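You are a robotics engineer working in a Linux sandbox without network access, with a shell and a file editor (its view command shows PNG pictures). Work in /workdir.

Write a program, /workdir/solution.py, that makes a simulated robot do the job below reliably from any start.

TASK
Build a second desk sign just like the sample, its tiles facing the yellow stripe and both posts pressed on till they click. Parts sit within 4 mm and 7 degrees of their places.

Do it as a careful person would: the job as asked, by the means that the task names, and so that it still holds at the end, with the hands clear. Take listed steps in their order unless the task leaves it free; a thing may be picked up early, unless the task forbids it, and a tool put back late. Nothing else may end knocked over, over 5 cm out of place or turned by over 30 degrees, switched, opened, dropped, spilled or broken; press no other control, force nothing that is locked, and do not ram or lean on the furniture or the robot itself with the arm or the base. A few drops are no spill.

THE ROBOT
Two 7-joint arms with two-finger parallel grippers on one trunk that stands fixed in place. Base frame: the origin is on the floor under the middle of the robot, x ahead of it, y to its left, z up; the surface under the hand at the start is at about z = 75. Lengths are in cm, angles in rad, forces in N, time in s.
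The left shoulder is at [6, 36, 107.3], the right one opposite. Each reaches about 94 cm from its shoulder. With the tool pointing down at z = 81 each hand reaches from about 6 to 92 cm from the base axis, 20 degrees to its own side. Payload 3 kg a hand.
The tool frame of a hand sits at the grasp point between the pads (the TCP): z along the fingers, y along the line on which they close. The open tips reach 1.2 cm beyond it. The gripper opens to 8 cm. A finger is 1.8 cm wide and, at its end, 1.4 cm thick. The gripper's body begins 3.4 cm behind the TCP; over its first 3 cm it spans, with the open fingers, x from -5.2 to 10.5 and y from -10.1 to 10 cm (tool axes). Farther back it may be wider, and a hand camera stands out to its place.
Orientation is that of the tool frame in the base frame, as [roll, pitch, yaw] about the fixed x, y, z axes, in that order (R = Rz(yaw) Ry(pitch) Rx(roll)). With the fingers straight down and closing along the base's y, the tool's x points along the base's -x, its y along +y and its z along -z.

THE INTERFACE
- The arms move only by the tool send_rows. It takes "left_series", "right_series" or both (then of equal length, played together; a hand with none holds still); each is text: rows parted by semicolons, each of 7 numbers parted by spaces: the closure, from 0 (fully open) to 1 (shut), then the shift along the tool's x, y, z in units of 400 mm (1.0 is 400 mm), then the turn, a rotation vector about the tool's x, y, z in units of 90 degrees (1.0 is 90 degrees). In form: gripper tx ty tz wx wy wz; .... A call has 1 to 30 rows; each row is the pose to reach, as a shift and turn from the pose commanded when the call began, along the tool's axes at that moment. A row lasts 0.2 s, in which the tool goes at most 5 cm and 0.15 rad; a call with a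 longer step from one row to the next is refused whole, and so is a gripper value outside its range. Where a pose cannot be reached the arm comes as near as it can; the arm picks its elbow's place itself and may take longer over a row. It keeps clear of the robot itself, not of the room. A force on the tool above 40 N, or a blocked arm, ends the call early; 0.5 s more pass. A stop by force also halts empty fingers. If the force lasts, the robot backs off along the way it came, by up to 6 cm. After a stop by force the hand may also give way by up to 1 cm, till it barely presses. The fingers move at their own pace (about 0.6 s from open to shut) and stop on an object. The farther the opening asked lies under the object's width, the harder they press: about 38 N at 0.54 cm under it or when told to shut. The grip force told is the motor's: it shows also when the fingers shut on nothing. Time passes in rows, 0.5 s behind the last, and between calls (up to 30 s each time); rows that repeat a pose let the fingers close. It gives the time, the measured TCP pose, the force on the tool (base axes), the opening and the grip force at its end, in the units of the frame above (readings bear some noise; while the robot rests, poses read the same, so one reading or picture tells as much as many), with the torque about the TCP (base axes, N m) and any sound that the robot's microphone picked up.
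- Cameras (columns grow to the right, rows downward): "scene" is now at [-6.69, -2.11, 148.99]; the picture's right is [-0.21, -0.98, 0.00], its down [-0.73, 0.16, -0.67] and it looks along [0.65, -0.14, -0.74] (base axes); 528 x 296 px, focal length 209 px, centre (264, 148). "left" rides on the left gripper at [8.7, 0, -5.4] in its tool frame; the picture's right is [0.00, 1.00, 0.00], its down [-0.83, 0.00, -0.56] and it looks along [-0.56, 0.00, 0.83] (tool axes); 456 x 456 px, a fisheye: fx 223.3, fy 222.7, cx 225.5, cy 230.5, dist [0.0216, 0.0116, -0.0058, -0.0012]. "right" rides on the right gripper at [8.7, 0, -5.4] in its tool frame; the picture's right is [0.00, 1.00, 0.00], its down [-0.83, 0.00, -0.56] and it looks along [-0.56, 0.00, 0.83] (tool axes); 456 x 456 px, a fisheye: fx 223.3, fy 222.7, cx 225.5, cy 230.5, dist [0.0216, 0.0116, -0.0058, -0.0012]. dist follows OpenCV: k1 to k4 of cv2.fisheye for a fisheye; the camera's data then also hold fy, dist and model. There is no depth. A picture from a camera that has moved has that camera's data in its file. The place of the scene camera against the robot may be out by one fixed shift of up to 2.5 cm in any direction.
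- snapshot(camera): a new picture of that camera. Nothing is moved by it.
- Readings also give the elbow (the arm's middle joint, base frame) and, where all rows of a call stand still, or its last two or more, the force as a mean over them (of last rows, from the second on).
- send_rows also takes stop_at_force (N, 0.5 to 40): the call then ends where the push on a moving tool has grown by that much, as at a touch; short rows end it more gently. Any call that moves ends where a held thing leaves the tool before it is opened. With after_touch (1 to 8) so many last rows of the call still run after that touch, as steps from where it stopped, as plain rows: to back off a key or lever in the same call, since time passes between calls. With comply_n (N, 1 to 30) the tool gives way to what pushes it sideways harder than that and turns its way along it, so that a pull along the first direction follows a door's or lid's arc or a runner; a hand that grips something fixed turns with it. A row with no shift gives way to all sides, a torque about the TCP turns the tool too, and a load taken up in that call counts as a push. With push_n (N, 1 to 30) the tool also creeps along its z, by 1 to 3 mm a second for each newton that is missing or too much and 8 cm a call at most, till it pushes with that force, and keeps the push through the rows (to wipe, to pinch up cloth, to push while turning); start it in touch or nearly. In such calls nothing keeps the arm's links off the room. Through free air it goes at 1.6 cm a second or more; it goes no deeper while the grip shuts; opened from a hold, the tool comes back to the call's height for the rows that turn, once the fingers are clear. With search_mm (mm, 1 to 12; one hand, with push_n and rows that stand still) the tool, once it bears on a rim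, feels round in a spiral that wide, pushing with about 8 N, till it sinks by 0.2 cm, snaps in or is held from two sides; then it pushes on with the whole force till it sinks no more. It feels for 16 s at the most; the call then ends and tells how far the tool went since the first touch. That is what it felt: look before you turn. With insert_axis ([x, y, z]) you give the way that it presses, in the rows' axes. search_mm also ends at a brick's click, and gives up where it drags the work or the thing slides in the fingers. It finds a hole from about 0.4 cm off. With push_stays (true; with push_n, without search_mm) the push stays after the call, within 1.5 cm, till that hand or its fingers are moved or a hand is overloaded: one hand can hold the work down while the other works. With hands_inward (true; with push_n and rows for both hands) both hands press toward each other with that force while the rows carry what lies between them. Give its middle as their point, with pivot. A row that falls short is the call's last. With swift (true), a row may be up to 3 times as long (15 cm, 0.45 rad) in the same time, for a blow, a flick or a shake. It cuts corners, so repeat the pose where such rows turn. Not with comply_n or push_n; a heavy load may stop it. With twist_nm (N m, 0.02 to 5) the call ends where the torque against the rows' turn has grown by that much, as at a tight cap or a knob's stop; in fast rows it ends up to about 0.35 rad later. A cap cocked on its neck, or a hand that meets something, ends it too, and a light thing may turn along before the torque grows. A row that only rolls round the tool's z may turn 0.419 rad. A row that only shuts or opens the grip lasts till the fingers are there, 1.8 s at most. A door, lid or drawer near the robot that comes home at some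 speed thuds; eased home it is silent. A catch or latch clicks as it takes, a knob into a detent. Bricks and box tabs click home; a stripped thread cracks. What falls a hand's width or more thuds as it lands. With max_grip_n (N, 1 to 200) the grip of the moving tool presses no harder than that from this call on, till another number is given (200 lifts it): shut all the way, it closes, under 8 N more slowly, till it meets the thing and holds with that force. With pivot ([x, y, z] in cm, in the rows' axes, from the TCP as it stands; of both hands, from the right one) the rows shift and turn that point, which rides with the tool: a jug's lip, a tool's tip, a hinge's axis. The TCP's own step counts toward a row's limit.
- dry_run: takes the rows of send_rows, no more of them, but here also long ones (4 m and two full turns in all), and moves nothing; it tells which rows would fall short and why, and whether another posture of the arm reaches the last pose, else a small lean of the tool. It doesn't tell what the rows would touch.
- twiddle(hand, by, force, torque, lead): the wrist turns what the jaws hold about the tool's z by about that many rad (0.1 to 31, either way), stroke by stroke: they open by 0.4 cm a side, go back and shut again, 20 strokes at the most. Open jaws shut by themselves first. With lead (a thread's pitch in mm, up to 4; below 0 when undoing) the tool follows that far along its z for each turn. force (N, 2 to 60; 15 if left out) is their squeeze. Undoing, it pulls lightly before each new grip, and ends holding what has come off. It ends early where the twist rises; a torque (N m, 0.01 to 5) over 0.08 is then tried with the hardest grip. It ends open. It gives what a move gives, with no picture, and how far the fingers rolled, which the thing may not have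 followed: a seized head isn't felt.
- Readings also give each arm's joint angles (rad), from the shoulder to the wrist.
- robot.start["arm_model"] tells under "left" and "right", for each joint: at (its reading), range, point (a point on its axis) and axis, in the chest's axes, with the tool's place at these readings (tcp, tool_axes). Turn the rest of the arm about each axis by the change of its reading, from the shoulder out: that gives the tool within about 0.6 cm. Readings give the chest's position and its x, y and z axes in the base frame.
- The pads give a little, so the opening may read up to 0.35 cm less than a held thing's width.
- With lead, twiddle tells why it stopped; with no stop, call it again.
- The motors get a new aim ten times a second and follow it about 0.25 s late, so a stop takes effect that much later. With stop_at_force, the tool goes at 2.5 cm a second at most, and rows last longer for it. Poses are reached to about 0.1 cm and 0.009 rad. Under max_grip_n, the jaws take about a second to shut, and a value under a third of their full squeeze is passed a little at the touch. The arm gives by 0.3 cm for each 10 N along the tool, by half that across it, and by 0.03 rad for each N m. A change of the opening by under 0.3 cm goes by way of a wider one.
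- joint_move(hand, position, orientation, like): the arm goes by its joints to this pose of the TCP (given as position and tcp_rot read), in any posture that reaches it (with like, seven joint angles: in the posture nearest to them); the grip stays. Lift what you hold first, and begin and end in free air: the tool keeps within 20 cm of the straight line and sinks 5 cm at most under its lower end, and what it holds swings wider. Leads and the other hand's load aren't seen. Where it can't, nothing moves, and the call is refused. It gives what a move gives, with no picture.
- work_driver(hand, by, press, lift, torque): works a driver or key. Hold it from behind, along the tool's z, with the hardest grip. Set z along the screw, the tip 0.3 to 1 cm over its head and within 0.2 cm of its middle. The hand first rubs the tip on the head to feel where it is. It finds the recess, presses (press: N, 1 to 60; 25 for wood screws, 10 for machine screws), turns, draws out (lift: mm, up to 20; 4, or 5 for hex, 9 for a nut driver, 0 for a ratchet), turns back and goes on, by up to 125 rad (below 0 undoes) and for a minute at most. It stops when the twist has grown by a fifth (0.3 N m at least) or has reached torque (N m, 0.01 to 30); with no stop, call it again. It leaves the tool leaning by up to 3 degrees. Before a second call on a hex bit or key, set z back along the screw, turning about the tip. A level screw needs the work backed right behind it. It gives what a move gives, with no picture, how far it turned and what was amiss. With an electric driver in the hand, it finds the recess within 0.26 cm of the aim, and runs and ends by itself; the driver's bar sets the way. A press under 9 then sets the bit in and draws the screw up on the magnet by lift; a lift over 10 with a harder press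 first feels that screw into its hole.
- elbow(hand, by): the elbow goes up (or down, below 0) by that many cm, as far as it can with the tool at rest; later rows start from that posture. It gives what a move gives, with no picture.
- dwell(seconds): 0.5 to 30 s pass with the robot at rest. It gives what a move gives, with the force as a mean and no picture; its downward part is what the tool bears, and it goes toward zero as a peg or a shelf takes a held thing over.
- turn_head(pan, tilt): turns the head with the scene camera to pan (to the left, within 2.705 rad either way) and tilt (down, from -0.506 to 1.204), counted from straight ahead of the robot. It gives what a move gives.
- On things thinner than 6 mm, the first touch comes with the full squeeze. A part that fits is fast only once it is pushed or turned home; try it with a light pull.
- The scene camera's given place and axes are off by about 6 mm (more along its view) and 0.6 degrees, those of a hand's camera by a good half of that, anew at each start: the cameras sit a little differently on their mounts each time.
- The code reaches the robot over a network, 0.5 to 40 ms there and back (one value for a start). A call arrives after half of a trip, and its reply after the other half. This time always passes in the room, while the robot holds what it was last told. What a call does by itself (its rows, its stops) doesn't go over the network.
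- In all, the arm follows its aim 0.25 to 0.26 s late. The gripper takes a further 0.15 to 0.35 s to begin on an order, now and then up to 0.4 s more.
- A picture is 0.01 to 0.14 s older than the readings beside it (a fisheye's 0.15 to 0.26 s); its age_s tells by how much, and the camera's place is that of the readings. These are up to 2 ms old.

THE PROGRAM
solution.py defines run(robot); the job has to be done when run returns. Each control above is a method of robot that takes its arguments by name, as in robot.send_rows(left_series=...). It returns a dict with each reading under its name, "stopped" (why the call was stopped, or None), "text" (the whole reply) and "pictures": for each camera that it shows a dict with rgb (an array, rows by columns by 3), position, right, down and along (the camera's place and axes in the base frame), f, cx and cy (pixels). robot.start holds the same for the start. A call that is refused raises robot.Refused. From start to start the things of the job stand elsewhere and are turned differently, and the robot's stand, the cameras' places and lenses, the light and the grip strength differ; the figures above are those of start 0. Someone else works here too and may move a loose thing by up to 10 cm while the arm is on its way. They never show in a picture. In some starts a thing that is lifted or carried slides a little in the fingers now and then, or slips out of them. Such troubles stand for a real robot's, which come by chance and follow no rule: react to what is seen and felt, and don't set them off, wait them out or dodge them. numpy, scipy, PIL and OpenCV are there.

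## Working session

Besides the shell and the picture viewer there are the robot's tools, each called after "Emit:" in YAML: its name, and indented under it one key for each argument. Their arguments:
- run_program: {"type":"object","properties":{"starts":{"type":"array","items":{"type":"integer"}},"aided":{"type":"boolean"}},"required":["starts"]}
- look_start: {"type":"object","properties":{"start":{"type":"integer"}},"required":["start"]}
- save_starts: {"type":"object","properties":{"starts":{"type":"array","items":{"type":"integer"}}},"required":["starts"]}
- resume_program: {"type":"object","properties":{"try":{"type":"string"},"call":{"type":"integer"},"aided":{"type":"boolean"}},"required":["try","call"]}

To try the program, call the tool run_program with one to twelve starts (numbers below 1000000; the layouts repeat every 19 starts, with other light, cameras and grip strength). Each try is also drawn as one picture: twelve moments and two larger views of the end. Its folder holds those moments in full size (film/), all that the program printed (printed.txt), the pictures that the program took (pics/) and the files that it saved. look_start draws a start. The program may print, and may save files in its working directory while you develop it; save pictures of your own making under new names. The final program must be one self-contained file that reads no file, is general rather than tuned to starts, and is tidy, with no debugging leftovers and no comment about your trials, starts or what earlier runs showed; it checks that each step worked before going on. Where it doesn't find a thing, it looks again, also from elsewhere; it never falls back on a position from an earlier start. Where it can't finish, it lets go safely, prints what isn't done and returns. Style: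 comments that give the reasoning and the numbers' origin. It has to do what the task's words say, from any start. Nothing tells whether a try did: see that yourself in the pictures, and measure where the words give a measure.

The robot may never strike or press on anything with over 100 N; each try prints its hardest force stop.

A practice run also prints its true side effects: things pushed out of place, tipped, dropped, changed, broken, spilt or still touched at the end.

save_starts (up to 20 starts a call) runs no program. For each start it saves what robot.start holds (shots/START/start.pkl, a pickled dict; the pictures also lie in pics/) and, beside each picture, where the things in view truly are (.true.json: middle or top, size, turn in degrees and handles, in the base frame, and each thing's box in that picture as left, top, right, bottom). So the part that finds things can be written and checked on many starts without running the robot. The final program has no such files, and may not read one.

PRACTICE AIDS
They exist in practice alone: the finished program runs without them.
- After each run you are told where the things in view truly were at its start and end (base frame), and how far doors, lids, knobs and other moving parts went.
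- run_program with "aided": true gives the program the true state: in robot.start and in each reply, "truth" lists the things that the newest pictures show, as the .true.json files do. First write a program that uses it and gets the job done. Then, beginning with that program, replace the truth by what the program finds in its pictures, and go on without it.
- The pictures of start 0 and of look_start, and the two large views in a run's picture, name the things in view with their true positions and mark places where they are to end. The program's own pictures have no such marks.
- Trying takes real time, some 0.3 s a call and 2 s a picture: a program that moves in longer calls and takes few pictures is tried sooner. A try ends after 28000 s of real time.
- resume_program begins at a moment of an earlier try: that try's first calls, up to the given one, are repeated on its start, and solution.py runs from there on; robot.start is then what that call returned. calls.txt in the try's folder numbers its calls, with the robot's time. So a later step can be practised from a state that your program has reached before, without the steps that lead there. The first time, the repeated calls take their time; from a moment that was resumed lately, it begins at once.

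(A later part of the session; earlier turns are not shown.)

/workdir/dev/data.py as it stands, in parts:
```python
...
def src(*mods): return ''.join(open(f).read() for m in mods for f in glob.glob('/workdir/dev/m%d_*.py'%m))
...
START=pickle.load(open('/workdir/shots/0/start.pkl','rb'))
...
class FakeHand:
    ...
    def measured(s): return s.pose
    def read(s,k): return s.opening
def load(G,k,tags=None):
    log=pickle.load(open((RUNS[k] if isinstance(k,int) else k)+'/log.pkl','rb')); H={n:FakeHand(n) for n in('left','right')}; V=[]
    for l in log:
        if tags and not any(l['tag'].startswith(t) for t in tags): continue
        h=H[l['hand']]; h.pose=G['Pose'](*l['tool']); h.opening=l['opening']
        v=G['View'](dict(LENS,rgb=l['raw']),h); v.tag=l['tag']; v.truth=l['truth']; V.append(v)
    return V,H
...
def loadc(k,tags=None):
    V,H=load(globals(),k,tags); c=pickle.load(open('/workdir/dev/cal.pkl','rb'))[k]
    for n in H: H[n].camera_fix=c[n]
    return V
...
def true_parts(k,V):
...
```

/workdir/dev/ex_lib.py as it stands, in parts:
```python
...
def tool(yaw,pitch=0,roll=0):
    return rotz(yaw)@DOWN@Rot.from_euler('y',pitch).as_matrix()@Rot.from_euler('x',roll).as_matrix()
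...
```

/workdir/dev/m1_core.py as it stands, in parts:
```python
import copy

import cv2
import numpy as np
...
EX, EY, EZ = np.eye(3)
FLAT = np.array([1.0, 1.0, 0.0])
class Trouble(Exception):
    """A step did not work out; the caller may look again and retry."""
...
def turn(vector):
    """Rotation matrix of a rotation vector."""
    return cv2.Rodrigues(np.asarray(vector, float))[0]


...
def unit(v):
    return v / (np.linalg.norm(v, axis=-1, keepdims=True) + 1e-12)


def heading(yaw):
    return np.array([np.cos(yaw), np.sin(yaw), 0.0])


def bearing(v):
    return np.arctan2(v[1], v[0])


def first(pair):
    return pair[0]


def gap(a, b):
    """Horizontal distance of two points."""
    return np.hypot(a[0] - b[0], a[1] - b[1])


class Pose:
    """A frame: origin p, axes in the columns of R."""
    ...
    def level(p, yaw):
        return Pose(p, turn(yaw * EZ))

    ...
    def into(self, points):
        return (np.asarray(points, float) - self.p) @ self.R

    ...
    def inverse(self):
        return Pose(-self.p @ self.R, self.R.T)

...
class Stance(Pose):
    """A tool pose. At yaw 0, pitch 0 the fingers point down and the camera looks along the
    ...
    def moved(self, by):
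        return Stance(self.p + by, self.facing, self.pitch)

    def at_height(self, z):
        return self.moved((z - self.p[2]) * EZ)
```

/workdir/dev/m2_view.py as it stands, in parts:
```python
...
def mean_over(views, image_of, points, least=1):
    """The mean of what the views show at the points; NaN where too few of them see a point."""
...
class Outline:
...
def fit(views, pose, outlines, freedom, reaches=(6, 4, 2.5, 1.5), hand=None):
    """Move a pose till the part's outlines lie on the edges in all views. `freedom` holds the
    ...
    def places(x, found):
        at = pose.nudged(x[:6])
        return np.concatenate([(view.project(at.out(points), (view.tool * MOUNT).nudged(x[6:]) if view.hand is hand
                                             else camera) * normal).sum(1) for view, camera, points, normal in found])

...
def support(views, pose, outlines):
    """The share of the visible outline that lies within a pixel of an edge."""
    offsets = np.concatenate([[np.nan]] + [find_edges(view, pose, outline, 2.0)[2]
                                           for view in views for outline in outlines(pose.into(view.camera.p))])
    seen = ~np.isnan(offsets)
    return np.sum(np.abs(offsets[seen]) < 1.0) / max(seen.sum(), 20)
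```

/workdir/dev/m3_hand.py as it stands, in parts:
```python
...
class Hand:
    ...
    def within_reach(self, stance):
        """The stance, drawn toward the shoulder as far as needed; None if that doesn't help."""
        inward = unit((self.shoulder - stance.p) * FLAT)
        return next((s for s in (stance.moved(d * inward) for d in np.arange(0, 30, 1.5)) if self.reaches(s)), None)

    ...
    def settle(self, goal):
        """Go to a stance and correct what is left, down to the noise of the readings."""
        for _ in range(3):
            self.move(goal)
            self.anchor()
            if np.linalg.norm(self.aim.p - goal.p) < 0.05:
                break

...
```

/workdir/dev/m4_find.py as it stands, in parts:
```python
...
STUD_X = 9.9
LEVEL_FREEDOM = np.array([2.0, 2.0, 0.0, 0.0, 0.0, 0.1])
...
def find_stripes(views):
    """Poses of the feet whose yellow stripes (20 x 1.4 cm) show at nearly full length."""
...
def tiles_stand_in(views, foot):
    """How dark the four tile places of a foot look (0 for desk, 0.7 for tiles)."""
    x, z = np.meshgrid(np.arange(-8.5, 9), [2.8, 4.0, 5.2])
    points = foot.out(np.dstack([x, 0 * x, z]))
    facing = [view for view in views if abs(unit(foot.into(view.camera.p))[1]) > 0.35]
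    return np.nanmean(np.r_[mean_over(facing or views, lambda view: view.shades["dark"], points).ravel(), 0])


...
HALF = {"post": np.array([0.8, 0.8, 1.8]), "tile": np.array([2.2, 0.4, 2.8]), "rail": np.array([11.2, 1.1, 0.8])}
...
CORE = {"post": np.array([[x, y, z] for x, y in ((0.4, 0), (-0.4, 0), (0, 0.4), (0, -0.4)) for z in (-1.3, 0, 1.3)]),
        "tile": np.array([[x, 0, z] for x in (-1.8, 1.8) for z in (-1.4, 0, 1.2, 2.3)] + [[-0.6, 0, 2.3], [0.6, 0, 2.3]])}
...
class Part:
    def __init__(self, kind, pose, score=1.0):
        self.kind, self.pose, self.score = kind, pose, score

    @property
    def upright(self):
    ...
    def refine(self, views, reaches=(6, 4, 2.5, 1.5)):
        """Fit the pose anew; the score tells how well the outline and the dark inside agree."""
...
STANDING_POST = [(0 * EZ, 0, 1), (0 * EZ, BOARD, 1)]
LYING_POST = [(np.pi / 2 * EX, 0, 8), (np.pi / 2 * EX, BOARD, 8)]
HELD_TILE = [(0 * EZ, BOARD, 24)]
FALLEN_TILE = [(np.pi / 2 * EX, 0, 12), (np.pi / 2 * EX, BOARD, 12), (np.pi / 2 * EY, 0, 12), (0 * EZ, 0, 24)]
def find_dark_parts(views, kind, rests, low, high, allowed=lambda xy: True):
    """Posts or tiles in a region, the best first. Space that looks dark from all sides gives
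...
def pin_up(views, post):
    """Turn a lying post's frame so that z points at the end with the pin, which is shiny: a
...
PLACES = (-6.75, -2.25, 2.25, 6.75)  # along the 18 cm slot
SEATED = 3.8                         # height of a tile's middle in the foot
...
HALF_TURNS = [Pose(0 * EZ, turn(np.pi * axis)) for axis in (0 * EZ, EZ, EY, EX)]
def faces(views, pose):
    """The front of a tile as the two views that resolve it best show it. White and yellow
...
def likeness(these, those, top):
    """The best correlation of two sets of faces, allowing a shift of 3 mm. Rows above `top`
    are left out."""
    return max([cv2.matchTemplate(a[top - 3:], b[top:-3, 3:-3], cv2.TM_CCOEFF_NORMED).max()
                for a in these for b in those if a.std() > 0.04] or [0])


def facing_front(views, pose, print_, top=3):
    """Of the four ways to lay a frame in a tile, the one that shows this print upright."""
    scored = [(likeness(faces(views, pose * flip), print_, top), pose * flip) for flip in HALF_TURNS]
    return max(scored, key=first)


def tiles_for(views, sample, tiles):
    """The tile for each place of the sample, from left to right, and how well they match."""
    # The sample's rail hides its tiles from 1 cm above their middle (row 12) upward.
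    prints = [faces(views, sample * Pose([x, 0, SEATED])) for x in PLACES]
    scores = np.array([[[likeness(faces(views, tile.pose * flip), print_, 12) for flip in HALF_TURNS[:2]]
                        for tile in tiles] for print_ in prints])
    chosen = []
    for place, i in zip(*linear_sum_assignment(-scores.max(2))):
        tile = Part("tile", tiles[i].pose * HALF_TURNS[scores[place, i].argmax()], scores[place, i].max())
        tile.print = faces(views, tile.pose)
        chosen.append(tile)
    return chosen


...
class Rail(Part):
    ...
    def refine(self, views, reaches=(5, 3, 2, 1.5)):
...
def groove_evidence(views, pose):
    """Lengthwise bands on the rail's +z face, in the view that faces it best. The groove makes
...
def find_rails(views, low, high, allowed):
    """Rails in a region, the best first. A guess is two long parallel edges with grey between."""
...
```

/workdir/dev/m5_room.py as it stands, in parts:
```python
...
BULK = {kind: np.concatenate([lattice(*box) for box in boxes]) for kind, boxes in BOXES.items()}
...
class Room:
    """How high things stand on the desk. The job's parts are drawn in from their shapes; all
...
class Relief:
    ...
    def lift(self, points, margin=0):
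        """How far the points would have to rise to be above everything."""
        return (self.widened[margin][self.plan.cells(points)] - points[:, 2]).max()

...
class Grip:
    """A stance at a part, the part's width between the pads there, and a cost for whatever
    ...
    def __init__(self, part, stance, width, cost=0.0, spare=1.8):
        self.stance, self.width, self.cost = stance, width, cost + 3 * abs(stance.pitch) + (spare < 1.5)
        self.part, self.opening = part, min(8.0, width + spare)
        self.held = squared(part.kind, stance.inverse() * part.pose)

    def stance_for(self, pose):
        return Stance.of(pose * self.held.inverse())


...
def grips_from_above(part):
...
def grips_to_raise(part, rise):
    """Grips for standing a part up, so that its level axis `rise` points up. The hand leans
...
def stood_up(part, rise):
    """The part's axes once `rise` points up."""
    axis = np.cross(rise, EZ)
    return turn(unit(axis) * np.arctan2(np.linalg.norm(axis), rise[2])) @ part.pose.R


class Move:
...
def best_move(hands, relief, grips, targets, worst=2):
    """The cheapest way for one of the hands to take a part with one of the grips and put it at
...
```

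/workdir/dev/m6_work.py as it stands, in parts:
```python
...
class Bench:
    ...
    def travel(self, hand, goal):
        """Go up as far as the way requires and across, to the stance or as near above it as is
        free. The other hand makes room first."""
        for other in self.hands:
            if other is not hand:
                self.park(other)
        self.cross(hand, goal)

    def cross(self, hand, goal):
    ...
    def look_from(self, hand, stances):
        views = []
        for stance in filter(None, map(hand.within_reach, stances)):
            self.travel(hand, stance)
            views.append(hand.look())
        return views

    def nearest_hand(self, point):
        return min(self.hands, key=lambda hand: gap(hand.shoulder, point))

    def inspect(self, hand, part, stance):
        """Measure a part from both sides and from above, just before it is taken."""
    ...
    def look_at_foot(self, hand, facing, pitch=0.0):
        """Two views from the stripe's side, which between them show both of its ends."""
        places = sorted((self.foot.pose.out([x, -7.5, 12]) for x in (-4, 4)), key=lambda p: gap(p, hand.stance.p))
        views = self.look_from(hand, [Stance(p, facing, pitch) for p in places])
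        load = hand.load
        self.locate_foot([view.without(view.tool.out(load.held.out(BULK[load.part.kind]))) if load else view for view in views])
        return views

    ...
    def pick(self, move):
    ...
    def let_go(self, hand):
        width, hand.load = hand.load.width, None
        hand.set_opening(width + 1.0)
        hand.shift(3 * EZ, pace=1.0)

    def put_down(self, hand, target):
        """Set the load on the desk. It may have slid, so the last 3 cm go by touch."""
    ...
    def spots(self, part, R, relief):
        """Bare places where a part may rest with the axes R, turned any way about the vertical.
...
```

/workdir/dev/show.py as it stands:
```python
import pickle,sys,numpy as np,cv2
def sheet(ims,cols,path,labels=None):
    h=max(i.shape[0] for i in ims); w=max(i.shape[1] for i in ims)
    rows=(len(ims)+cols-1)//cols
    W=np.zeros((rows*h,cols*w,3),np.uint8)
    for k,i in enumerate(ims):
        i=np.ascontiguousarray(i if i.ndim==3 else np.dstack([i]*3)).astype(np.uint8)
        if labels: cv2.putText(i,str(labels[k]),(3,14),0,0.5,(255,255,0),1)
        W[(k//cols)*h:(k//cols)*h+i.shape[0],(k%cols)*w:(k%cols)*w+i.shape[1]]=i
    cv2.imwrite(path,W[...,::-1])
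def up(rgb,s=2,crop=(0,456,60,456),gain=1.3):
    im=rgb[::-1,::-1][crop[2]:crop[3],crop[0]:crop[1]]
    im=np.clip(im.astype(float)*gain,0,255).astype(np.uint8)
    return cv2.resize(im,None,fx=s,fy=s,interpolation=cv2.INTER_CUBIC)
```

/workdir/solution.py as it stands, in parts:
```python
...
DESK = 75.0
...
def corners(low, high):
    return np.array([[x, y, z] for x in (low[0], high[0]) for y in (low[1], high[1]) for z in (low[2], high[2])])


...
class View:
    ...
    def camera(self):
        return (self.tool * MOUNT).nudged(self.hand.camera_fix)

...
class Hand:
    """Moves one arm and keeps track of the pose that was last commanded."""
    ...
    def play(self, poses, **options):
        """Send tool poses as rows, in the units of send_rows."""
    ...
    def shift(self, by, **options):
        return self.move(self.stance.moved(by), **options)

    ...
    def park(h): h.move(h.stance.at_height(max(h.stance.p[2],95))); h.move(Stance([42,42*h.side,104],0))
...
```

View /tmp/h.png

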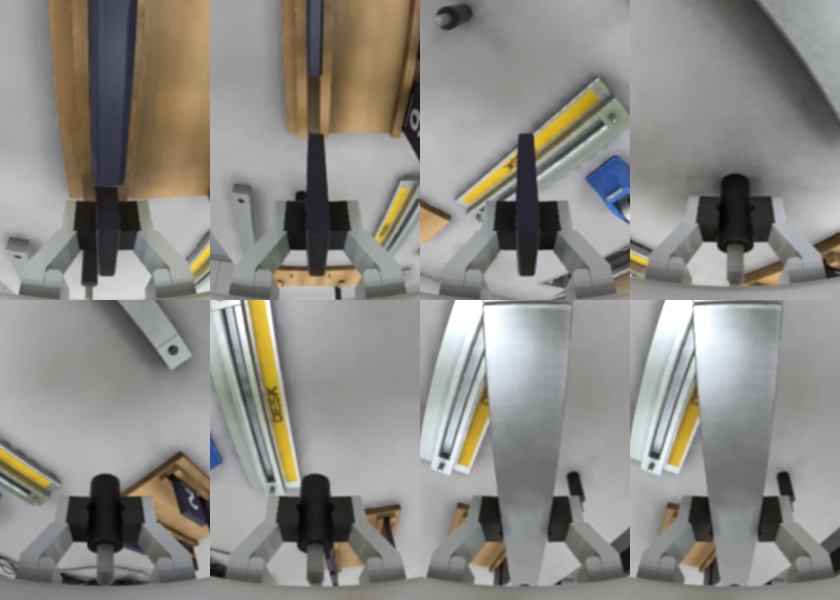

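```bash
cd /workdir/dev; cat > m7_job.py <<'EOF'


# --------------------------------------------------------------------------
# The job
# --------------------------------------------------------------------------

# Where the parts sit in the foot's frame, measured on the sample.
SEATS = {"left post": [-STUD_X, 0, SEATED], "right post": [STUD_X, 0, SEATED], "rail": [0, 0, 6.4],
         **{f"tile {i + 1}": [x, 0, SEATED] for i, x in enumerate(PLACES)}}
# Outer tiles first: only the last tile then has to enter a gap of its own width.
TILE_ORDER = ("tile 1", "tile 4", "tile 2", "tile 3")
ROUNDS = 10


def end_offset(view, part):
    """How much farther down than expected the lower end of a held post or tile shows (cm)."""
    eye, half = part.pose.into(view.camera.p), HALF[part.kind]
    near = half[0] * (unit(eye * FLAT) if part.kind == "post" else np.sign(eye[0]) * EX)
    beyond = np.arange(-0.8, 3, 0.02)
    dark = view.sample(view.shades["dark"], part.pose.out(near - (half[2] + beyond)[:, None] * EZ))[0]
    ends = np.flatnonzero(dark < 0.6 * dark[:10].mean())
    return beyond[ends[0]] if len(ends) and dark[:10].mean() > 0.4 else np.inf


class Job(Bench):
    def __init__(self, robot):
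        super().__init__(robot)
        self.prints = []    # for each tile of the holder: its seat's name or None, and its print
        self.calibrated = set()

    def lying_about(self, kind):
        return [part for part in self.loose if part.kind == kind]

    # ---- Finding everything ----

    def overview(self, again):
        """Four pictures from high up with each hand; from other places each time."""
        views, jitter = [], np.random.default_rng(again)
        for hand in self.hands:
            self.park(hand)
        for hand in self.hands:
            for x, y, yaw in ((56, 30, 0), (74, 28, 0.5), (74, 6, -0.3), (56, 5, -0.9)):
                off = jitter.uniform(-1, 1, 3) * (again > 0)
                stance = hand.within_reach(Stance([x + 6 * off[0], y * hand.side + 5 * off[1], HIGH], yaw * hand.side + 0.7 * off[2], 0.25))
                if stance:
                    hand.closure = 0.0
                    hand.move(stance)
                    views.append(hand.look())
            self.park(hand)
        return views

    def find_feet(self, views):
        feet = find_stripes(views)
        if self.sample is None:
            # The sample is the foot with tiles in it: they look 0.45 dark or more, desk 0.1.
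            full = [pose for pose in feet if tiles_stand_in(views, pose) > 0.28]
            empty = [pose for pose in feet if pose not in full]
            if not full or not empty:
                raise Trouble("the sample and the foot are not both in sight")
            self.sample, self.foot = Part("sample", full[0]), Part("foot", empty[0])
        elif len(feet) == 2:
            self.sample.pose, self.foot.pose = sorted(feet, key=lambda pose: gap(pose.p, self.sample.pose.p))

    def calibrate(self, hand):
        """The camera sits up to 7 mm off its nominal place. Four views of the stripe from all
        round tell by how much, as they have to agree on one place for it."""
        foot, views = self.foot.pose, []
        azimuth = bearing(foot.p - hand.shoulder)
        for yaw, pitch, ahead in ((1.3, 0, 3), (0, -0.35, -3), (-1.3, 0, 3), (-2.7, 0.2, 4)):
            yaw = azimuth + yaw * hand.side
            views += self.look_from(hand, [Stance(foot.out(14 * EZ) + ahead * heading(yaw), yaw, pitch)])
        hand.camera_fix = np.zeros(6)
        pose = fit(views, foot, stripe_outlines, LEVEL_FREEDOM, (14, 10, 7, 5, 3, 2, 1.5), hand)
        if len(views) < 3 or min(support([view], pose, stripe_outlines) for view in views) < 0.4:
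            hand.camera_fix = np.zeros(6)
            raise Trouble(f"the {hand.name} camera's views of the foot do not agree")
        self.foot.pose = pose
        self.calibrated.add(hand)
        return views

    def find_loose(self, views):
        sample, foot = self.sample.pose, self.foot.pose
        taken = [foot.out(part.pose.p) for part in self.mounted.values()]

        def allowed(xy):
            points = np.dstack([xy, np.zeros(xy.shape[:2])])
            beside_sample = (np.abs(sample.into(points)[..., :2]) > [12, 3.2]).any(-1)
            return np.all([beside_sample, xy[..., 1] > sample.p[1] - 16]
                          + [np.linalg.norm(xy - p[:2], axis=-1) > 1.6 for p in taken], axis=0)

        def off_foot(xy):
            return allowed(xy) & (np.abs(foot.into(np.dstack([xy, np.zeros(xy.shape[:2])]))[..., :2]) > [10, 2]).any(-1)

        def missing(kind):
            return sum(kind in name and name not in self.mounted for name in SEATS)

        low, high = (32, -50), (sample.p[0] + 8, 52)
        tiles = [tile for tile in find_dark_parts(views, "tile", HELD_TILE, low, high, allowed) if tile.score > 0.4]
        posts = find_dark_parts(views, "post", STANDING_POST + LYING_POST, low, high, allowed) if missing("post") else []
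        posts = [post for post in posts if post.score > 0.45][:missing("post")]
        for post in posts:
            if not post.upright:
                pin_up(views, post)
        count = len(self.prints) - 4 + missing("tile") if self.prints else len(tiles)
        if len(tiles) < count:
            fallen = find_dark_parts(views, "tile", FALLEN_TILE, low, high, allowed)
            tiles += [tile for tile in fallen if all(gap(tile.pose.p, other.pose.p) > 2.5 for other in tiles + posts)]
        rails = find_rails(views, low, high, off_foot)[:1] if missing("rail") else []
        self.loose = posts + tiles[:count] + [rail for rail in rails if rail.score > 0.45]

    def look_at_tiles(self, far_side):
        """Face the tiles that stand in the holder, from two distances."""
        tiles = [tile for tile in self.lying_about("tile") if tile.upright]
        if not tiles:
            return []
        middle = np.median([tile.pose.p for tile in tiles], axis=0)
        hand = self.nearest_hand(middle)
        facing = np.angle(np.sum([np.exp(2j * tile.pose.yaw) for tile in tiles])) / 2 + np.pi / 2
        facing += np.pi * ((heading(facing) @ (middle - hand.shoulder) < 0) != far_side)
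        views = self.look_from(hand, [Stance(middle + 10 * EZ + d * heading(facing), facing) for d in (-7, 1)])
        for tile in tiles:
            tile.refine(views + self.views)
        return views

    def read_sample(self, again):
        """Learn which tile goes where by comparing their print with the sample's."""
        views = self.look_at_tiles(False)
        sample = self.sample.pose
        hand, jitter = self.nearest_hand(sample.p), np.random.default_rng(again)
        shown = self.look_from(hand, [Stance(sample.out([x, -9, 13] + jitter.uniform(-2, 2, 3) * (again > 0)),
                                             sample.yaw + np.pi / 2 + x / 25, -0.15) for x in (-5, 0, 5)])
        self.sample.pose = fit(shown, sample, stripe_outlines, LEVEL_FREEDOM)
        tiles = self.lying_about("tile")
        matches = match_tiles(views + shown, self.sample.pose, tiles)
        if min(score for _, score in matches) < 0.8:
            views += self.look_at_tiles(True)
            matches = match_tiles(views + shown, self.sample.pose, tiles)
        if min(score for _, score in matches) < 0.8:
            raise Trouble("not every tile of the sample has its like in the holder")
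        for tile in tiles:
            tile.seat = next((f"tile {i + 1}" for i, (match, _) in enumerate(matches) if match is tile), None)
            if tile.seat is None:
                tile.pose = max((tile.pose, tile.pose * HALF_TURNS[1]), key=lambda pose: np.std(faces(views, pose) or [0]))
            self.prints.append((tile.seat, faces(views, tile.pose)))

    def recognise_tiles(self):
        """Name the tiles by the prints that were learnt. One whose print doesn't show, as after
        a fall, gets the name that is left over."""
        views = self.look_at_tiles(False) + self.views
        tiles, prints = self.lying_about("tile"), [item for item in self.prints if item[0] not in self.mounted]
        found = [[facing_front(views, tile.pose, print_) for _, print_ in prints] for tile in tiles]
        # Where tiles are missing, an unreadable one is more likely a wanted one than a spare.
        scores = np.array([[max(score, 0.6 + 0.01 * bool(seat)) for (score, _), (seat, _) in zip(row, prints)] for row in found])
        for i, j in zip(*linear_sum_assignment(-scores.reshape(len(tiles), len(prints)))):
            tiles[i].seat, tiles[i].pose = prints[j][0], found[i][j][1]

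    def survey(self, again):
        self.views = self.overview(again)
        self.find_feet(self.views)
        if len(self.calibrated) < 2:
            self.room = Room(self.views, self.sample.pose, [self.sample, self.foot])
            for hand in self.hands[::-1]:
                self.views += self.calibrate(hand)
        else:
            hand = self.nearest_hand(self.foot.pose.p)
            self.views += self.look_at_foot(hand, bearing(self.foot.pose.p - hand.shoulder))
        self.find_loose(self.views)
        self.room = Room(self.views, self.sample.pose, self.parts())
        if self.prints:
            self.recognise_tiles()
        elif len(self.lying_about("tile")) < 4:
            raise Trouble("fewer than four tiles are in sight")
        else:
            self.read_sample(again)

    # ---- Getting parts ready ----

    def take(self, part, plan):
        """Plan a move with `plan`, measure the part from close by, plan again and pick it up.
        Returns the move, or None if there is none for the part as it really lies."""
        move = plan(self.hands)
        if move:
            self.examine(move.hand, part, move.grip.stance)
            move = plan([move.hand])
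        if move:
            self.pick(move)
        return move

    def examine(self, hand, part, stance):
        """Inspect a part and find out which way round it is."""
        views = self.inspect(hand, part, stance)
        if part.kind == "post" and not part.upright:
            pin_up(views, part)
        elif part.kind == "tile":
            found = {seat: facing_front(views, part.pose, print_) for seat, print_ in self.prints}
            score, pose = found[part.seat]
            if score > 0.6:
                part.pose = pose
            elif part.upright:
                raise Trouble("a tile does not bear the print that it should")
        elif part.kind == "rail":
            # The groove is to be on the -z side; it makes bands of 0.06 or more, a plain face 0.02.
            top, bottom = (groove_evidence(views, part.pose * flip) for flip in HALF_TURNS[::3])
            if (0.035 if top is None else top) > (0.035 if bottom is None else bottom):
                part.pose = part.pose * HALF_TURNS[3]

    def shift_part(self, part, wanted=lambda pose: True):
        """Move a part, resting as it does, to a bare place that suits. False if it can't be."""
        relief = self.relief(part)
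        targets = list(itertools.islice((spot for spot in self.spots(part, part.pose.R, relief) if wanted(spot[1])), 10))
        up = part.pose.R[2].copy()

        def plan(hands):
            # A closer look may turn the part's frame over; the targets then turn with it.
            flip = max(HALF_TURNS, key=lambda flip: up @ flip.R @ part.pose.R[2])
            return best_move(hands, relief, grips_from_above(part), [(cost, pose * flip) for cost, pose in targets])

        move = self.take(part, plan)
        if move:
            self.put_down(move.hand, move.target)
        return bool(move)

    def plan_raising(self, hands, part, relief, places):
        """A quarter turn that brings a post's pin or a tile's top up, or nearer to up."""
        R = part.pose.R
        rises = [R[:, 2]] if abs(R[2, 2]) < 0.7 else [R[:, 0], -R[:, 0]]
        moves = [best_move(hands, relief, grips_to_raise(part, rise), places(stood_up(part, rise))) for rise in rises]
        return min(filter(None, moves), key=lambda move: move.cost, default=None)

    def stand_up(self, part):
        relief = self.relief(part)
        move = self.take(part, lambda hands: self.plan_raising(hands, part, relief, lambda R: self.spots(part, R, relief)))
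        if move:
            self.put_down(move.hand, move.target)
            return True
        return self.shift_part(part, lambda pose: self.plan_raising(
            self.hands, Part(part.kind, pose), relief, lambda R: [(0, Pose(pose.p * FLAT + (DESK + 2.2) * EZ, R))]))

    def plan_roll(self, hands, rail, relief):
        """Shut fingers press on the rail's leading edge and draw it over, groove first. Their
        outer side, 1.4 cm from the TCP, overlaps the top face by 5.5 mm."""
        R, moves = rail.pose.R, []
        for way in [-R[:, 2]] if abs(R[2, 2]) < 0.7 else [R[:, 1], -R[:, 1]]:
            way = unit(way * FLAT)
            wide, high = np.abs(np.array([way, EZ]) @ R) @ HALF["rail"]
            rolled = Pose(rail.pose.p + 2 * way, R)
            if rail.bottom < DESK + 0.4 and relief.lift(rolled.out(BULK["rail"]) * FLAT + DESK * EZ, 1) <= 0:
                grips = [Grip(rail, Stance(rail.pose.out(x * EX) + (wide + 0.85) * way + (high + 1.2) * EZ, bearing(way) + flip),
                              0, abs(x) / 2, 0) for x in (0, -3, 3) for flip in (-np.pi / 2, np.pi / 2)]
                for grip in grips:
                    grip.held = grip.stance.inverse() * rail.pose
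                moves.append(best_move(hands, relief, grips, [(0, rolled)], 1))
        return min(filter(None, moves), key=lambda move: move.cost, default=None)

    def roll(self, rail):
        relief = self.relief(rail)
        move = self.plan_roll(self.hands, rail, relief)
        if move:
            self.examine(move.hand, rail, move.grip.stance)
            move = self.plan_roll([move.hand], rail, relief)
        if not move:
            return self.shift_part(rail, lambda pose: self.plan_roll(self.hands, Rail(pose), relief))
        hand, stance, way = move.hand, move.grip.stance, unit(move.target.p - rail.pose.p)
        hand.closure = 1.0
        self.travel(hand, stance)
        hand.settle(stance.moved(0.8 * EZ))
        if not hand.move(stance.moved(-0.5 * EZ), pace=0.1, guard=2):
            raise Trouble("the fingers missed the rail")
        # The fingers follow the edge's arc and keep about 4 N on it, by 1.2 mm of the arm's give.
        hand.play([hand.stance.moved(on * way - (0.12 + down) * EZ)
                   for on, down in ((0, 0), (0.4, 0), (0.8, 0), (1.2, 0.12), (1.5, 0.4), (1.7, 0.6))])
        hand.shift(3 * EZ + way, pace=1.0)
        R = turn(np.pi / 2 * np.cross(EZ, way)) @ rail.pose.R
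        rail.pose = Pose(rail.pose.p * FLAT + 0.9 * way + (DESK + np.abs(R[2]) @ HALF["rail"]) * EZ, R)
        self.examine(hand, rail, stance)
        return True

    def seat_targets(self, name, foot):
        """The poses that a part may have in its seat: a post is round, the rail has two ways."""
        ways = 12 if "post" in name else 2 if name == "rail" else 1
        return [(0, foot * Pose.level(SEATS[name], 2 * np.pi * k / ways)) for k in range(ways)]

    def plan_mounting(self, hands, part, name, relief, foot=None):
        if part.upright:
            return best_move(hands, relief, grips_from_above(part), self.seat_targets(name, foot or self.foot.pose))

    def rearrange(self, part, name, relief):
        """Bring a part that can't go straight to its seat a step nearer to that."""
        if part.upright:
            return self.shift_part(part, lambda pose: self.plan_mounting(self.hands, Part(part.kind, pose), name, relief))
        return self.roll(part) if part.kind == "rail" else self.stand_up(part)

    def place_foot(self):
        """Before building begins, bring the foot to where the tiles can be put into it."""
        relief, tiles = self.relief(self.foot), [tile for tile in self.lying_about("tile") if tile.seat]

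        def suits(pose, limit):
            moves = (self.plan_mounting(self.hands, tile, tile.seat, relief, pose) for tile in tiles if tile.upright)
            return all(move and move.cost < limit for move in moves)

        if not self.mounted and not suits(self.foot.pose, 7) and self.shift_part(self.foot, lambda pose: suits(pose, 5)):
            hand = self.nearest_hand(self.foot.pose.p)
            self.look_at_foot(hand, bearing(self.foot.pose.p - hand.shoulder))

    def clear_rail(self):
        """Get the rail ready while no sign stands in the hand's way yet."""
        for rail in self.lying_about("rail") * 3:
            relief = self.room.relief([self.sample, *self.lying_about("tile"), Part("sample", self.foot.pose * Pose(-3 * EZ))])
            if self.plan_mounting(self.hands, rail, "rail", relief) or not self.rearrange(rail, "rail", relief):
                break

    # ---- Mounting ----

    def mount(self, part, name):
        for _ in range(7):
            relief = self.relief(part)
            move = self.take(part, lambda hands: self.plan_mounting(hands, part, name, relief))
            if move:
                return self.seat(move.hand, name, self.foot.pose.inverse() * move.target)
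            if not self.rearrange(part, name, relief):
                break
        raise Trouble(f"no way to bring the part for '{name}' to its seat")

    def check_load(self, hand, view):
        """Make sure that the part hasn't slid in the fingers; the rail's pose is measured anew."""
        grip = hand.load
        part = copy.copy(grip.part)
        part.pose = view.tool * grip.held
        if part.kind == "rail":
            pose = fit([view], part.pose, part.outlines, [0.4, 0.05, 0.3, 0.003, 0.03, 0.005], (12, 8, 5, 3, 2))
            grip.held = view.tool.inverse() * pose
            slid = support([view], pose, part.outlines) < 0.5 or np.abs(pose.p - part.pose.p).max() > 0.7
        else:
            slid = abs(end_offset(view, part)) > 0.35
        if slid:
            raise Trouble(f"the {part.kind} has slid in the fingers")

    def lower(self, hand, goal, entry, guard, nudge):
        """Lower the load to its seat from just above `entry`, the height at which it may first
        catch. Where it does catch, try again `nudge` cm to each side."""
        for x, y in ((0, 0), (1, 0), (-1, 0), (0, 1), (0, -1), (1, 1), (-1, -1), (1, -1), (-1, 1)):
            aim = goal.moved(nudge * self.foot.pose.R @ [x, y, 0])
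            over = aim.moved((entry + 0.35) * EZ)
            hand.settle(over)
            if not hand.move(aim.moved(-0.7 * EZ), pace=0.15, guard=guard):
                raise Trouble("the part met nothing at its seat")
            if hand.stance.p[2] < goal.p[2] + 0.3:
                return
            hand.move(hand.stance.at_height(over.p[2]), pace=0.5)
        raise Trouble("the part does not enter its seat")

    def seat(self, hand, name, seat):
        part, grip = hand.load.part, hand.load
        stance = grip.stance_for(self.foot.pose * seat)
        views = self.look_at_foot(hand, stance.facing, min(0, stance.pitch))
        self.check_load(hand, views[-1])
        along = self.foot.pose.R[:, 0]
        goal = grip.stance_for(self.foot.pose * seat)
        if part.kind == "post":
            self.press_post(hand, goal)
        elif part.kind == "tile":
            self.insert_tile(hand, name, goal, along)
        else:
            self.travel(hand, goal)
            # The pins stand 1.9 cm above the shoulders on which the rail comes to lie.
            self.lower(hand, goal, 1.9, 4, 0.1)
        self.let_go(hand)
        self.loose.remove(part)
        self.confirm(hand, name, part, seat)

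    def press_post(self, hand, goal):
        self.travel(hand, goal)
        hand.sounds.clear()
        # The stud is 1 cm long, and the catch takes under 4 N.
        self.lower(hand, goal, 1.0, 8, 0.12)
        if not any("snap" in sound or "click" in sound for sound in hand.sounds):
            hand.shift(-1.2 * EZ, pace=0.15, guard=25)
        if not any("snap" in sound or "click" in sound for sound in hand.sounds):
            raise Trouble("the post did not click")

    def insert_tile(self, hand, name, goal, along):
        """The slot's ends and the other tiles have square corners. So a tile enters with 5 mm to
        spare and then slides up to its outer neighbour; the last one aims at the gap's middle."""
        i = int(name[-1]) - 1
        x = {other: part.pose.p[0] for other, part in self.mounted.items()}
        outward, last = np.sign(PLACES[i]), name == TILE_ORDER[-1]
        if last:
            final = (x[f"tile {i}"] + x[f"tile {i + 2}"]) / 2
        else:
            final = x["tile 1"] + 4.4 if i == 1 else outward * 6.8
        goal = goal.moved((final - PLACES[i]) * along)
        spare = 0 if last else -0.5 * outward * along
        self.travel(hand, goal.moved(spare))
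        self.lower(hand, goal.moved(spare), 5.6 if last else 1.0, 3, 0.12)
        if not last:
            hand.move(goal.moved(spare + 0.2 * EZ), pace=0.2)
            hand.move(goal.moved(0.2 * EZ), pace=0.1, guard=2)
            hand.shift(-0.6 * EZ, pace=0.1, guard=3)

    def confirm(self, hand, name, part, seat):
        """Look whether the part sits in its seat, and note just where."""
        views = self.look_at_foot(hand, hand.stance.facing, min(0, hand.stance.pitch))
        part.pose = fit(views, self.foot.pose * seat, part.outlines, [0.3, 0.05, 0.05, 0.02, 0.02, 0.02], (5, 3, 2, 1.5))
        if part.kind == "rail":
            there = support(views, part.pose, part.outlines) > 0.4
        else:
            there = np.nanmean(mean_over(views, lambda view: view.black, part.pose.out(CORE[part.kind]))) > 0.7
        part.pose = self.foot.pose.inverse() * part.pose
        if not there or np.linalg.norm(part.pose.p - seat.p) > 0.4:
            raise Trouble(f"'{name}' is not in its place")
        self.mounted[name] = part

    def build(self):
        self.place_foot()
        self.clear_rail()
        for name in ("left post", "right post", *TILE_ORDER, "rail"):
            if name not in self.mounted:
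                parts = [part for part in self.loose if part.kind in name and (part.kind != "tile" or part.seat == name)]
                if not parts:
                    raise Trouble(f"the part for '{name}' is not in sight")
                self.mount(min(parts, key=lambda part: gap(part.pose.p, self.foot.pose.out(SEATS[name]))), name)

    def free_hands(self):
        """Set down what a hand holds, on a bare place near it, and withdraw both hands."""
        for hand in self.hands:
            if hand.load:
                grip, relief = hand.load, self.relief()
                self.cross(hand, hand.stance)
                grip.stance, grip.part.pose = hand.stance, hand.stance * grip.held
                move = best_move([hand], relief, [grip], self.spots(grip.part, grip.part.pose.R, relief))
                self.put_down(hand, move.target if move else grip.origin)
            elif hand.stance.p[2] < DESK + 12:
                hand.move(hand.stance.at_height(DESK + 12), pace=2)
        for hand in self.hands:
            self.park(hand)


def run(robot):
    job = Job(robot)
    for again in range(ROUNDS + 1):
        try:
            job.free_hands()
            if again == ROUNDS:
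                break
            job.survey(again)
            job.build()
            job.free_hands()
            break
        except (Trouble, robot.Refused) as trouble:
            print(f"Looking again: {trouble}.")
    left = [name for name in SEATS if name not in job.mounted]
    print("Not done: " + ", ".join(left) + "." if left else "The sign is built.")
EOF
python - <<'EOF'
def sub(f,a,b):
    s=open(f).read(); assert s.count(a)==1,(f,a,s.count(a)); open(f,'w').write(s.replace(a,b))
sub('m1_core.py','import copy\n','import copy\nimport itertools\n')
s=open('m4_find.py').read()
a=s.index('def tiles_for'); b=s.index('# ----',a)
s=s[:a]+'''def match_tiles(views, sample, tiles):
    """The tile for each place of the sample, from left to right, and how well it matches. The
    chosen tiles' frames are turned to have the print in front."""
    # The sample's rail hides its tiles from 1 cm above their middle (row 12) upward.
    prints = [faces(views, sample * Pose([x, 0, SEATED])) for x in PLACES]
    scores = np.array([[[likeness(faces(views, tile.pose * flip), print_, 12) for flip in HALF_TURNS[:2]]
                        for tile in tiles] for print_ in prints])
    matches = []
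    for place, i in zip(*linear_sum_assignment(-scores.max(2))):
        tiles[i].pose = tiles[i].pose * HALF_TURNS[scores[place, i].argmax()]
        matches.append((tiles[i], scores[place, i].max()))
    return matches


'''+s[b:]
open('m4_find.py','w').write(s)
sub('m4_find.py','''        self.kind, self.pose, self.score = kind, pose, score
''','''        self.kind, self.pose, self.score = kind, pose, score
        self.seat = None  # for a tile, the name of the seat that its print calls for
''')
sub('m5_room.py','''        self.part, self.opening = part, min''','''        self.part, self.origin, self.opening = part, part.pose, min''')
EOF
cat > dbg.py <<'EOF'


# ---- debug wrapper (dev only) ----
import pickle, time as _time, traceback as _tb, functools as _ft
_run = run
def run(robot):
    np.set_printoptions(precision=2, suppress=True, linewidth=200)
    out = open('out.txt', 'w'); log = []; track = []; truth = {}; depth = [0]; now = [0.0]; jobs = []; stack = []
    def P(*a): print('%6.1f' % now[0], '  ' * depth[0], *a, file=out); out.flush()
    globals()['P'] = P
    class R2:
        start = robot.start; Refused = robot.Refused
        def __getattr__(s, k):
            def f(**kw):
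                r = getattr(robot, k)(**kw); now[0] = r.get('time_s', now[0])
                for t in r.get('truth', []):
                    if t['name'] != 'sign post': truth[t['name']] = [t]
                ps = [t for t in r.get('truth', []) if t['name'] == 'sign post']
                if ps: truth['sign post'] = ps
                track.append((k, stack[-1] if stack else '', {a: b for a, b in r.items() if a not in ('pictures', 'text')}))
                if k == 'snapshot': s.pic = r['pictures'][kw['camera']]
                if r.get('stopped') or r.get('heard'):
                    n = 'left' if 'left_series' in kw else 'right'
                    P('  * call', len(track), 'stop:', str(r.get('stopped'))[:50], 'heard:', r.get('heard'), np.array(r[n + '_position']), 'F', np.array(r[n + '_contact_force']))
                return r
            return f
    rb = R2()
    def show(v):
        if isinstance(v, Hand): return v.name
        if isinstance(v, Part): return '%s%s@%s y%.0f up%s s%.2f' % (v.kind, '[%s]' % v.seat if v.seat else '', v.pose.p, np.degrees(v.pose.yaw), v.pose.R[2], v.score)
        if isinstance(v, Stance): return 'S%s y%.0f p%.2f' % (v.p, np.degrees(v.facing), v.pitch)
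        if isinstance(v, Pose): return 'P%s y%.1f' % (v.p, np.degrees(v.yaw))
        if isinstance(v, Move): return 'Move(%s %s w%.1f o%.1f -> %s c%.1f)' % (v.hand.name, show(v.grip.stance), v.grip.width, v.grip.opening, show(v.grip.stance_for(v.target)), v.cost)
        if isinstance(v, (str, bool, int)): return str(v)
        if isinstance(v, float): return '%.2f' % v
        if isinstance(v, list) and v and isinstance(v[0], tuple) and isinstance(v[0][0], Part): return str([round(float(b), 2) for a, b in v])
        return '.'
    def trace(owner, name, post=None, quiet=False):
        f = owner[name] if isinstance(owner, dict) else getattr(owner, name)
        def g(*a, **k):
            if not quiet: P(name, *[show(v) for v in a if show(v) != '.'])
            depth[0] += 1; stack.append(name); t = _time.process_time()
            try: r = f(*a, **k)
            except Trouble as e:
                if not getattr(e, 'told', 0): P('!! TROUBLE', e); e.told = 1
                raise
            finally: depth[0] -= 1; stack.pop()
            if post: P('  =', name, post(r, *a), 'cpu%.0f' % (_time.process_time() - t))
            return r
        if isinstance(owner, dict): owner[name] = g
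        else: setattr(owner, name, g)
    look = Hand.look
    def look2(h):
        v = look(h); log.append(dict(tag='/'.join(stack), hand=h.name, raw=rb.pic['rgb'], tool=(v.tool.p, v.tool.R), opening=h.read('opening'), truth=pickle.loads(pickle.dumps(truth)), call=len(track), t=now[0], fix=h.camera_fix.copy())); return v
    Hand.look = look2
    trace(Job, 'survey', lambda r, j, a: '\n' + '\n'.join('         ' + show(p) for p in j.parts()))
    trace(Job, 'calibrate', lambda r, j, h: '%s %s %s' % (h.camera_fix * [1, 1, 1, 57, 57, 57], show(j.foot.pose), np.array([support([v], j.foot.pose, stripe_outlines) for v in r])), True)
    trace(Job, 'examine', lambda r, j, h, p, s: show(p), True)
    trace(Job, 'locate_foot', lambda r, j, v: show(j.foot.pose), True)
    trace(Job, 'pick', lambda r, j, m: 'opening %.2f' % m.hand.read('opening'))
    trace(Job, 'lower', lambda r, j, h, g, *a: 'miss %s' % (j.foot.pose.R.T @ (h.measured().p - g.p)))
    trace(Job, 'confirm', lambda r, j, h, n, p, s: show(p), True)
    trace(Job, 'check_load', lambda r, j, h, v: show(h.load.held), True)
    trace(globals(), 'end_offset', lambda r, *a: '%.2f' % r, True)
    trace(globals(), 'match_tiles', lambda r, *a: show(r), True)
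    for n in ('mount', 'shift_part', 'stand_up', 'roll', 'put_down', 'free_hands', 'place_foot', 'clear_rail'): trace(Job, n)
    for n in ('overview', 'look_at_tiles', 'read_sample', 'inspect', 'look_at_foot', 'descend'): trace(Job, n, None, True)
    if 'STRESS' in globals(): STRESS(rb, P)
    try: _run(rb)
    except Exception:
        P(_tb.format_exc()); print('EXCEPTION', _tb.format_exc()[-300:])
    P('end; calls', len(track), 'pictures', len(log), 'cpu %.0f' % _time.process_time())
    pickle.dump(log, open('log.pkl', 'wb')); pickle.dump(track, open('track.pkl', 'wb'))
EOF
cat > build.sh <<'EOF'
#!/bin/bash
# build.sh [extra files...]: solution.py = modules + extras (dbg.py for tracing)
cd /workdir/dev; cat m0_*.py m[1-9]_*.py "$@" > ../solution.py; python -c "import ast;ast.parse(open('/workdir/solution.py').read())"
EOF
chmod +x build.sh; echo '"""Builds a second desk sign like the sample."""
' > m0_doc.py; ./build.sh dbg.py
cat > tplan.py <<'EOF'
exec(open('/workdir/dev/data.py').read()); exec(src(1,2,3,4,5,6,7))
class RB: start=START
def job_for(k):
    V=loadc(k,['survey','cal']); foot,sample,rail,posts,tiles=true_parts(k,V); j=Job(RB)
    j.foot,j.sample,j.loose=foot,sample,posts+tiles+[rail]
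    for i,t in enumerate(tiles[:4]): t.seat='tile %d'%(i+1)
    j.room=Room(V,sample.pose,j.parts()); return j
def sh(m): return 'None' if not m else '%s p%.2f c%.1f'%(m.hand.name[0],m.grip.stance.pitch,m.cost)
if __name__=='__main__':
  for k in map(int,sys.argv[1:]):
    try: j=job_for(k)
    except Exception as e: print(k,'skip',e); continue
    t=time.time(); o=[]
    for p,n in zip(j.loose,['left post','right post','tile 1','tile 2','tile 3','tile 4']):
        r=j.relief(p)
        o.append(sh(j.plan_mounting(j.hands,p,n,r)) if p.upright else 'raise '+sh(j.plan_raising(j.hands,p,r,lambda R:j.spots(p,R,r))))
    rail=j.loose[-1]; r=j.room.relief([j.sample,*j.lying_about('tile'),Part('sample',j.foot.pose*Pose(-3*EZ))])
    o.append(sh(j.plan_mounting(j.hands,rail,'rail',r)) if rail.upright else 'roll '+sh(j.plan_roll(j.hands,rail,j.relief(rail))))
    print(k,' | '.join(o),'%.0fs'%(time.time()-t),flush=True)
EOF
(python tplan.py 0 1 2 3 4 5 6 7 8 9 > /tmp/a.txt 2>&1 &  python tplan.py 10 11 12 13 14 15 16 17 18 > /tmp/b.txt 2>&1; wait); cat /tmp/a.txt /tmp/b.txt
```

```text
0 r p0.00 c0.1 | r p0.00 c0.5 | l p0.00 c0.0 | l p0.00 c0.0 | l p0.00 c0.1 | l p-0.17 c1.0 | r p0.00 c1.8 1s
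1 l p-0.33 c3.3 | r p0.00 c0.1 | l p0.00 c0.4 | l p0.00 c0.4 | l p0.00 c0.4 | l p0.00 c0.4 | roll None 1s
2 raise None | r p0.00 c0.2 | l p0.00 c0.1 | l p0.00 c0.1 | l p0.00 c0.1 | l p0.00 c0.1 | r p0.00 c2.4 0s
3 l p0.00 c0.2 | r p0.00 c0.2 | l p0.00 c0.1 | l p0.00 c0.0 | l p0.00 c0.5 | l p0.00 c0.1 | l p0.00 c1.5 0s
4 l p0.00 c0.2 | l p0.00 c0.1 | l p0.00 c0.8 | l p0.00 c0.8 | l p0.00 c0.7 | l p0.00 c0.7 | r p0.00 c1.9 0s
5 l p0.00 c0.1 | r p0.00 c0.1 | l p0.00 c0.3 | l p0.00 c0.0 | l p0.00 c0.1 | l p0.00 c0.0 | r p0.17 c2.1 0s
6 r p0.00 c0.2 | r p0.17 c1.7 | r p0.33 c1.9 | l p0.33 c1.9 | l p0.17 c2.8 | l p0.17 c2.6 | r p0.00 c7.9 2s
7 r p0.00 c0.2 | r p-0.17 c1.2 | l p0.00 c3.7 | l p0.00 c2.1 | l p0.17 c1.5 | l p0.17 c1.5 | roll None 1s
8 l p0.00 c0.1 | r p-0.33 c1.3 | l p-0.17 c0.8 | l p-0.33 c2.3 | None | None | roll None 5s
9 l p0.00 c0.1 | l p0.00 c0.1 | l p0.00 c0.1 | l p0.00 c0.1 | l p0.00 c0.1 | l p0.00 c0.1 | r p0.00 c1.6 0s
10 None | r p-0.33 c3.8 | l p0.33 c3.6 | l p0.17 c2.0 | l p0.17 c1.3 | l p0.00 c0.6 | l p-0.33 c3.1 3s
11 r p0.00 c0.1 | l p0.00 c0.1 | l p0.33 c1.9 | l p0.33 c1.9 | l p0.17 c1.4 | l p0.17 c1.6 | r p0.00 c2.3 0s
12 r p0.00 c0.1 | r p0.00 c0.1 | l p0.00 c0.3 | l p0.00 c0.3 | l p-0.17 c0.9 | l p-0.33 c1.8 | r p0.00 c1.9 0s
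13 r p0.00 c0.1 | l p0.00 c0.2 | l p0.33 c2.1 | l p0.33 c2.0 | l p0.17 c1.9 | l p0.33 c1.9 | None 0s
14 l p0.00 c0.1 | r p0.00 c0.6 | r p0.00 c0.5 | l p0.00 c0.5 | l p0.00 c0.5 | l p0.00 c0.5 | roll None 0s
15 l p0.00 c0.1 | r p0.00 c0.2 | r p0.33 c2.0 | l p0.33 c2.0 | l p0.17 c2.4 | l p0.17 c1.5 | None 0s
16 l p0.00 c0.1 | r p-0.17 c0.6 | r p0.00 c1.1 | l p0.00 c0.5 | l p0.00 c1.3 | l p0.00 c0.5 | r p0.00 c1.6 0s
17 l p0.17 c0.8 | raise r p0.87 c5.9 | l p0.00 c0.2 | l p0.00 c0.1 | l p0.00 c0.1 | l p0.00 c0.1 | r p0.00 c2.0 1s
18 r p0.00 c0.1 | r p-0.17 c0.6 | l p0.33 c3.0 | l p0.33 c2.7 | l p0.17 c1.9 | l p0.33 c2.0 | r p0.00 c4.9 1s
```

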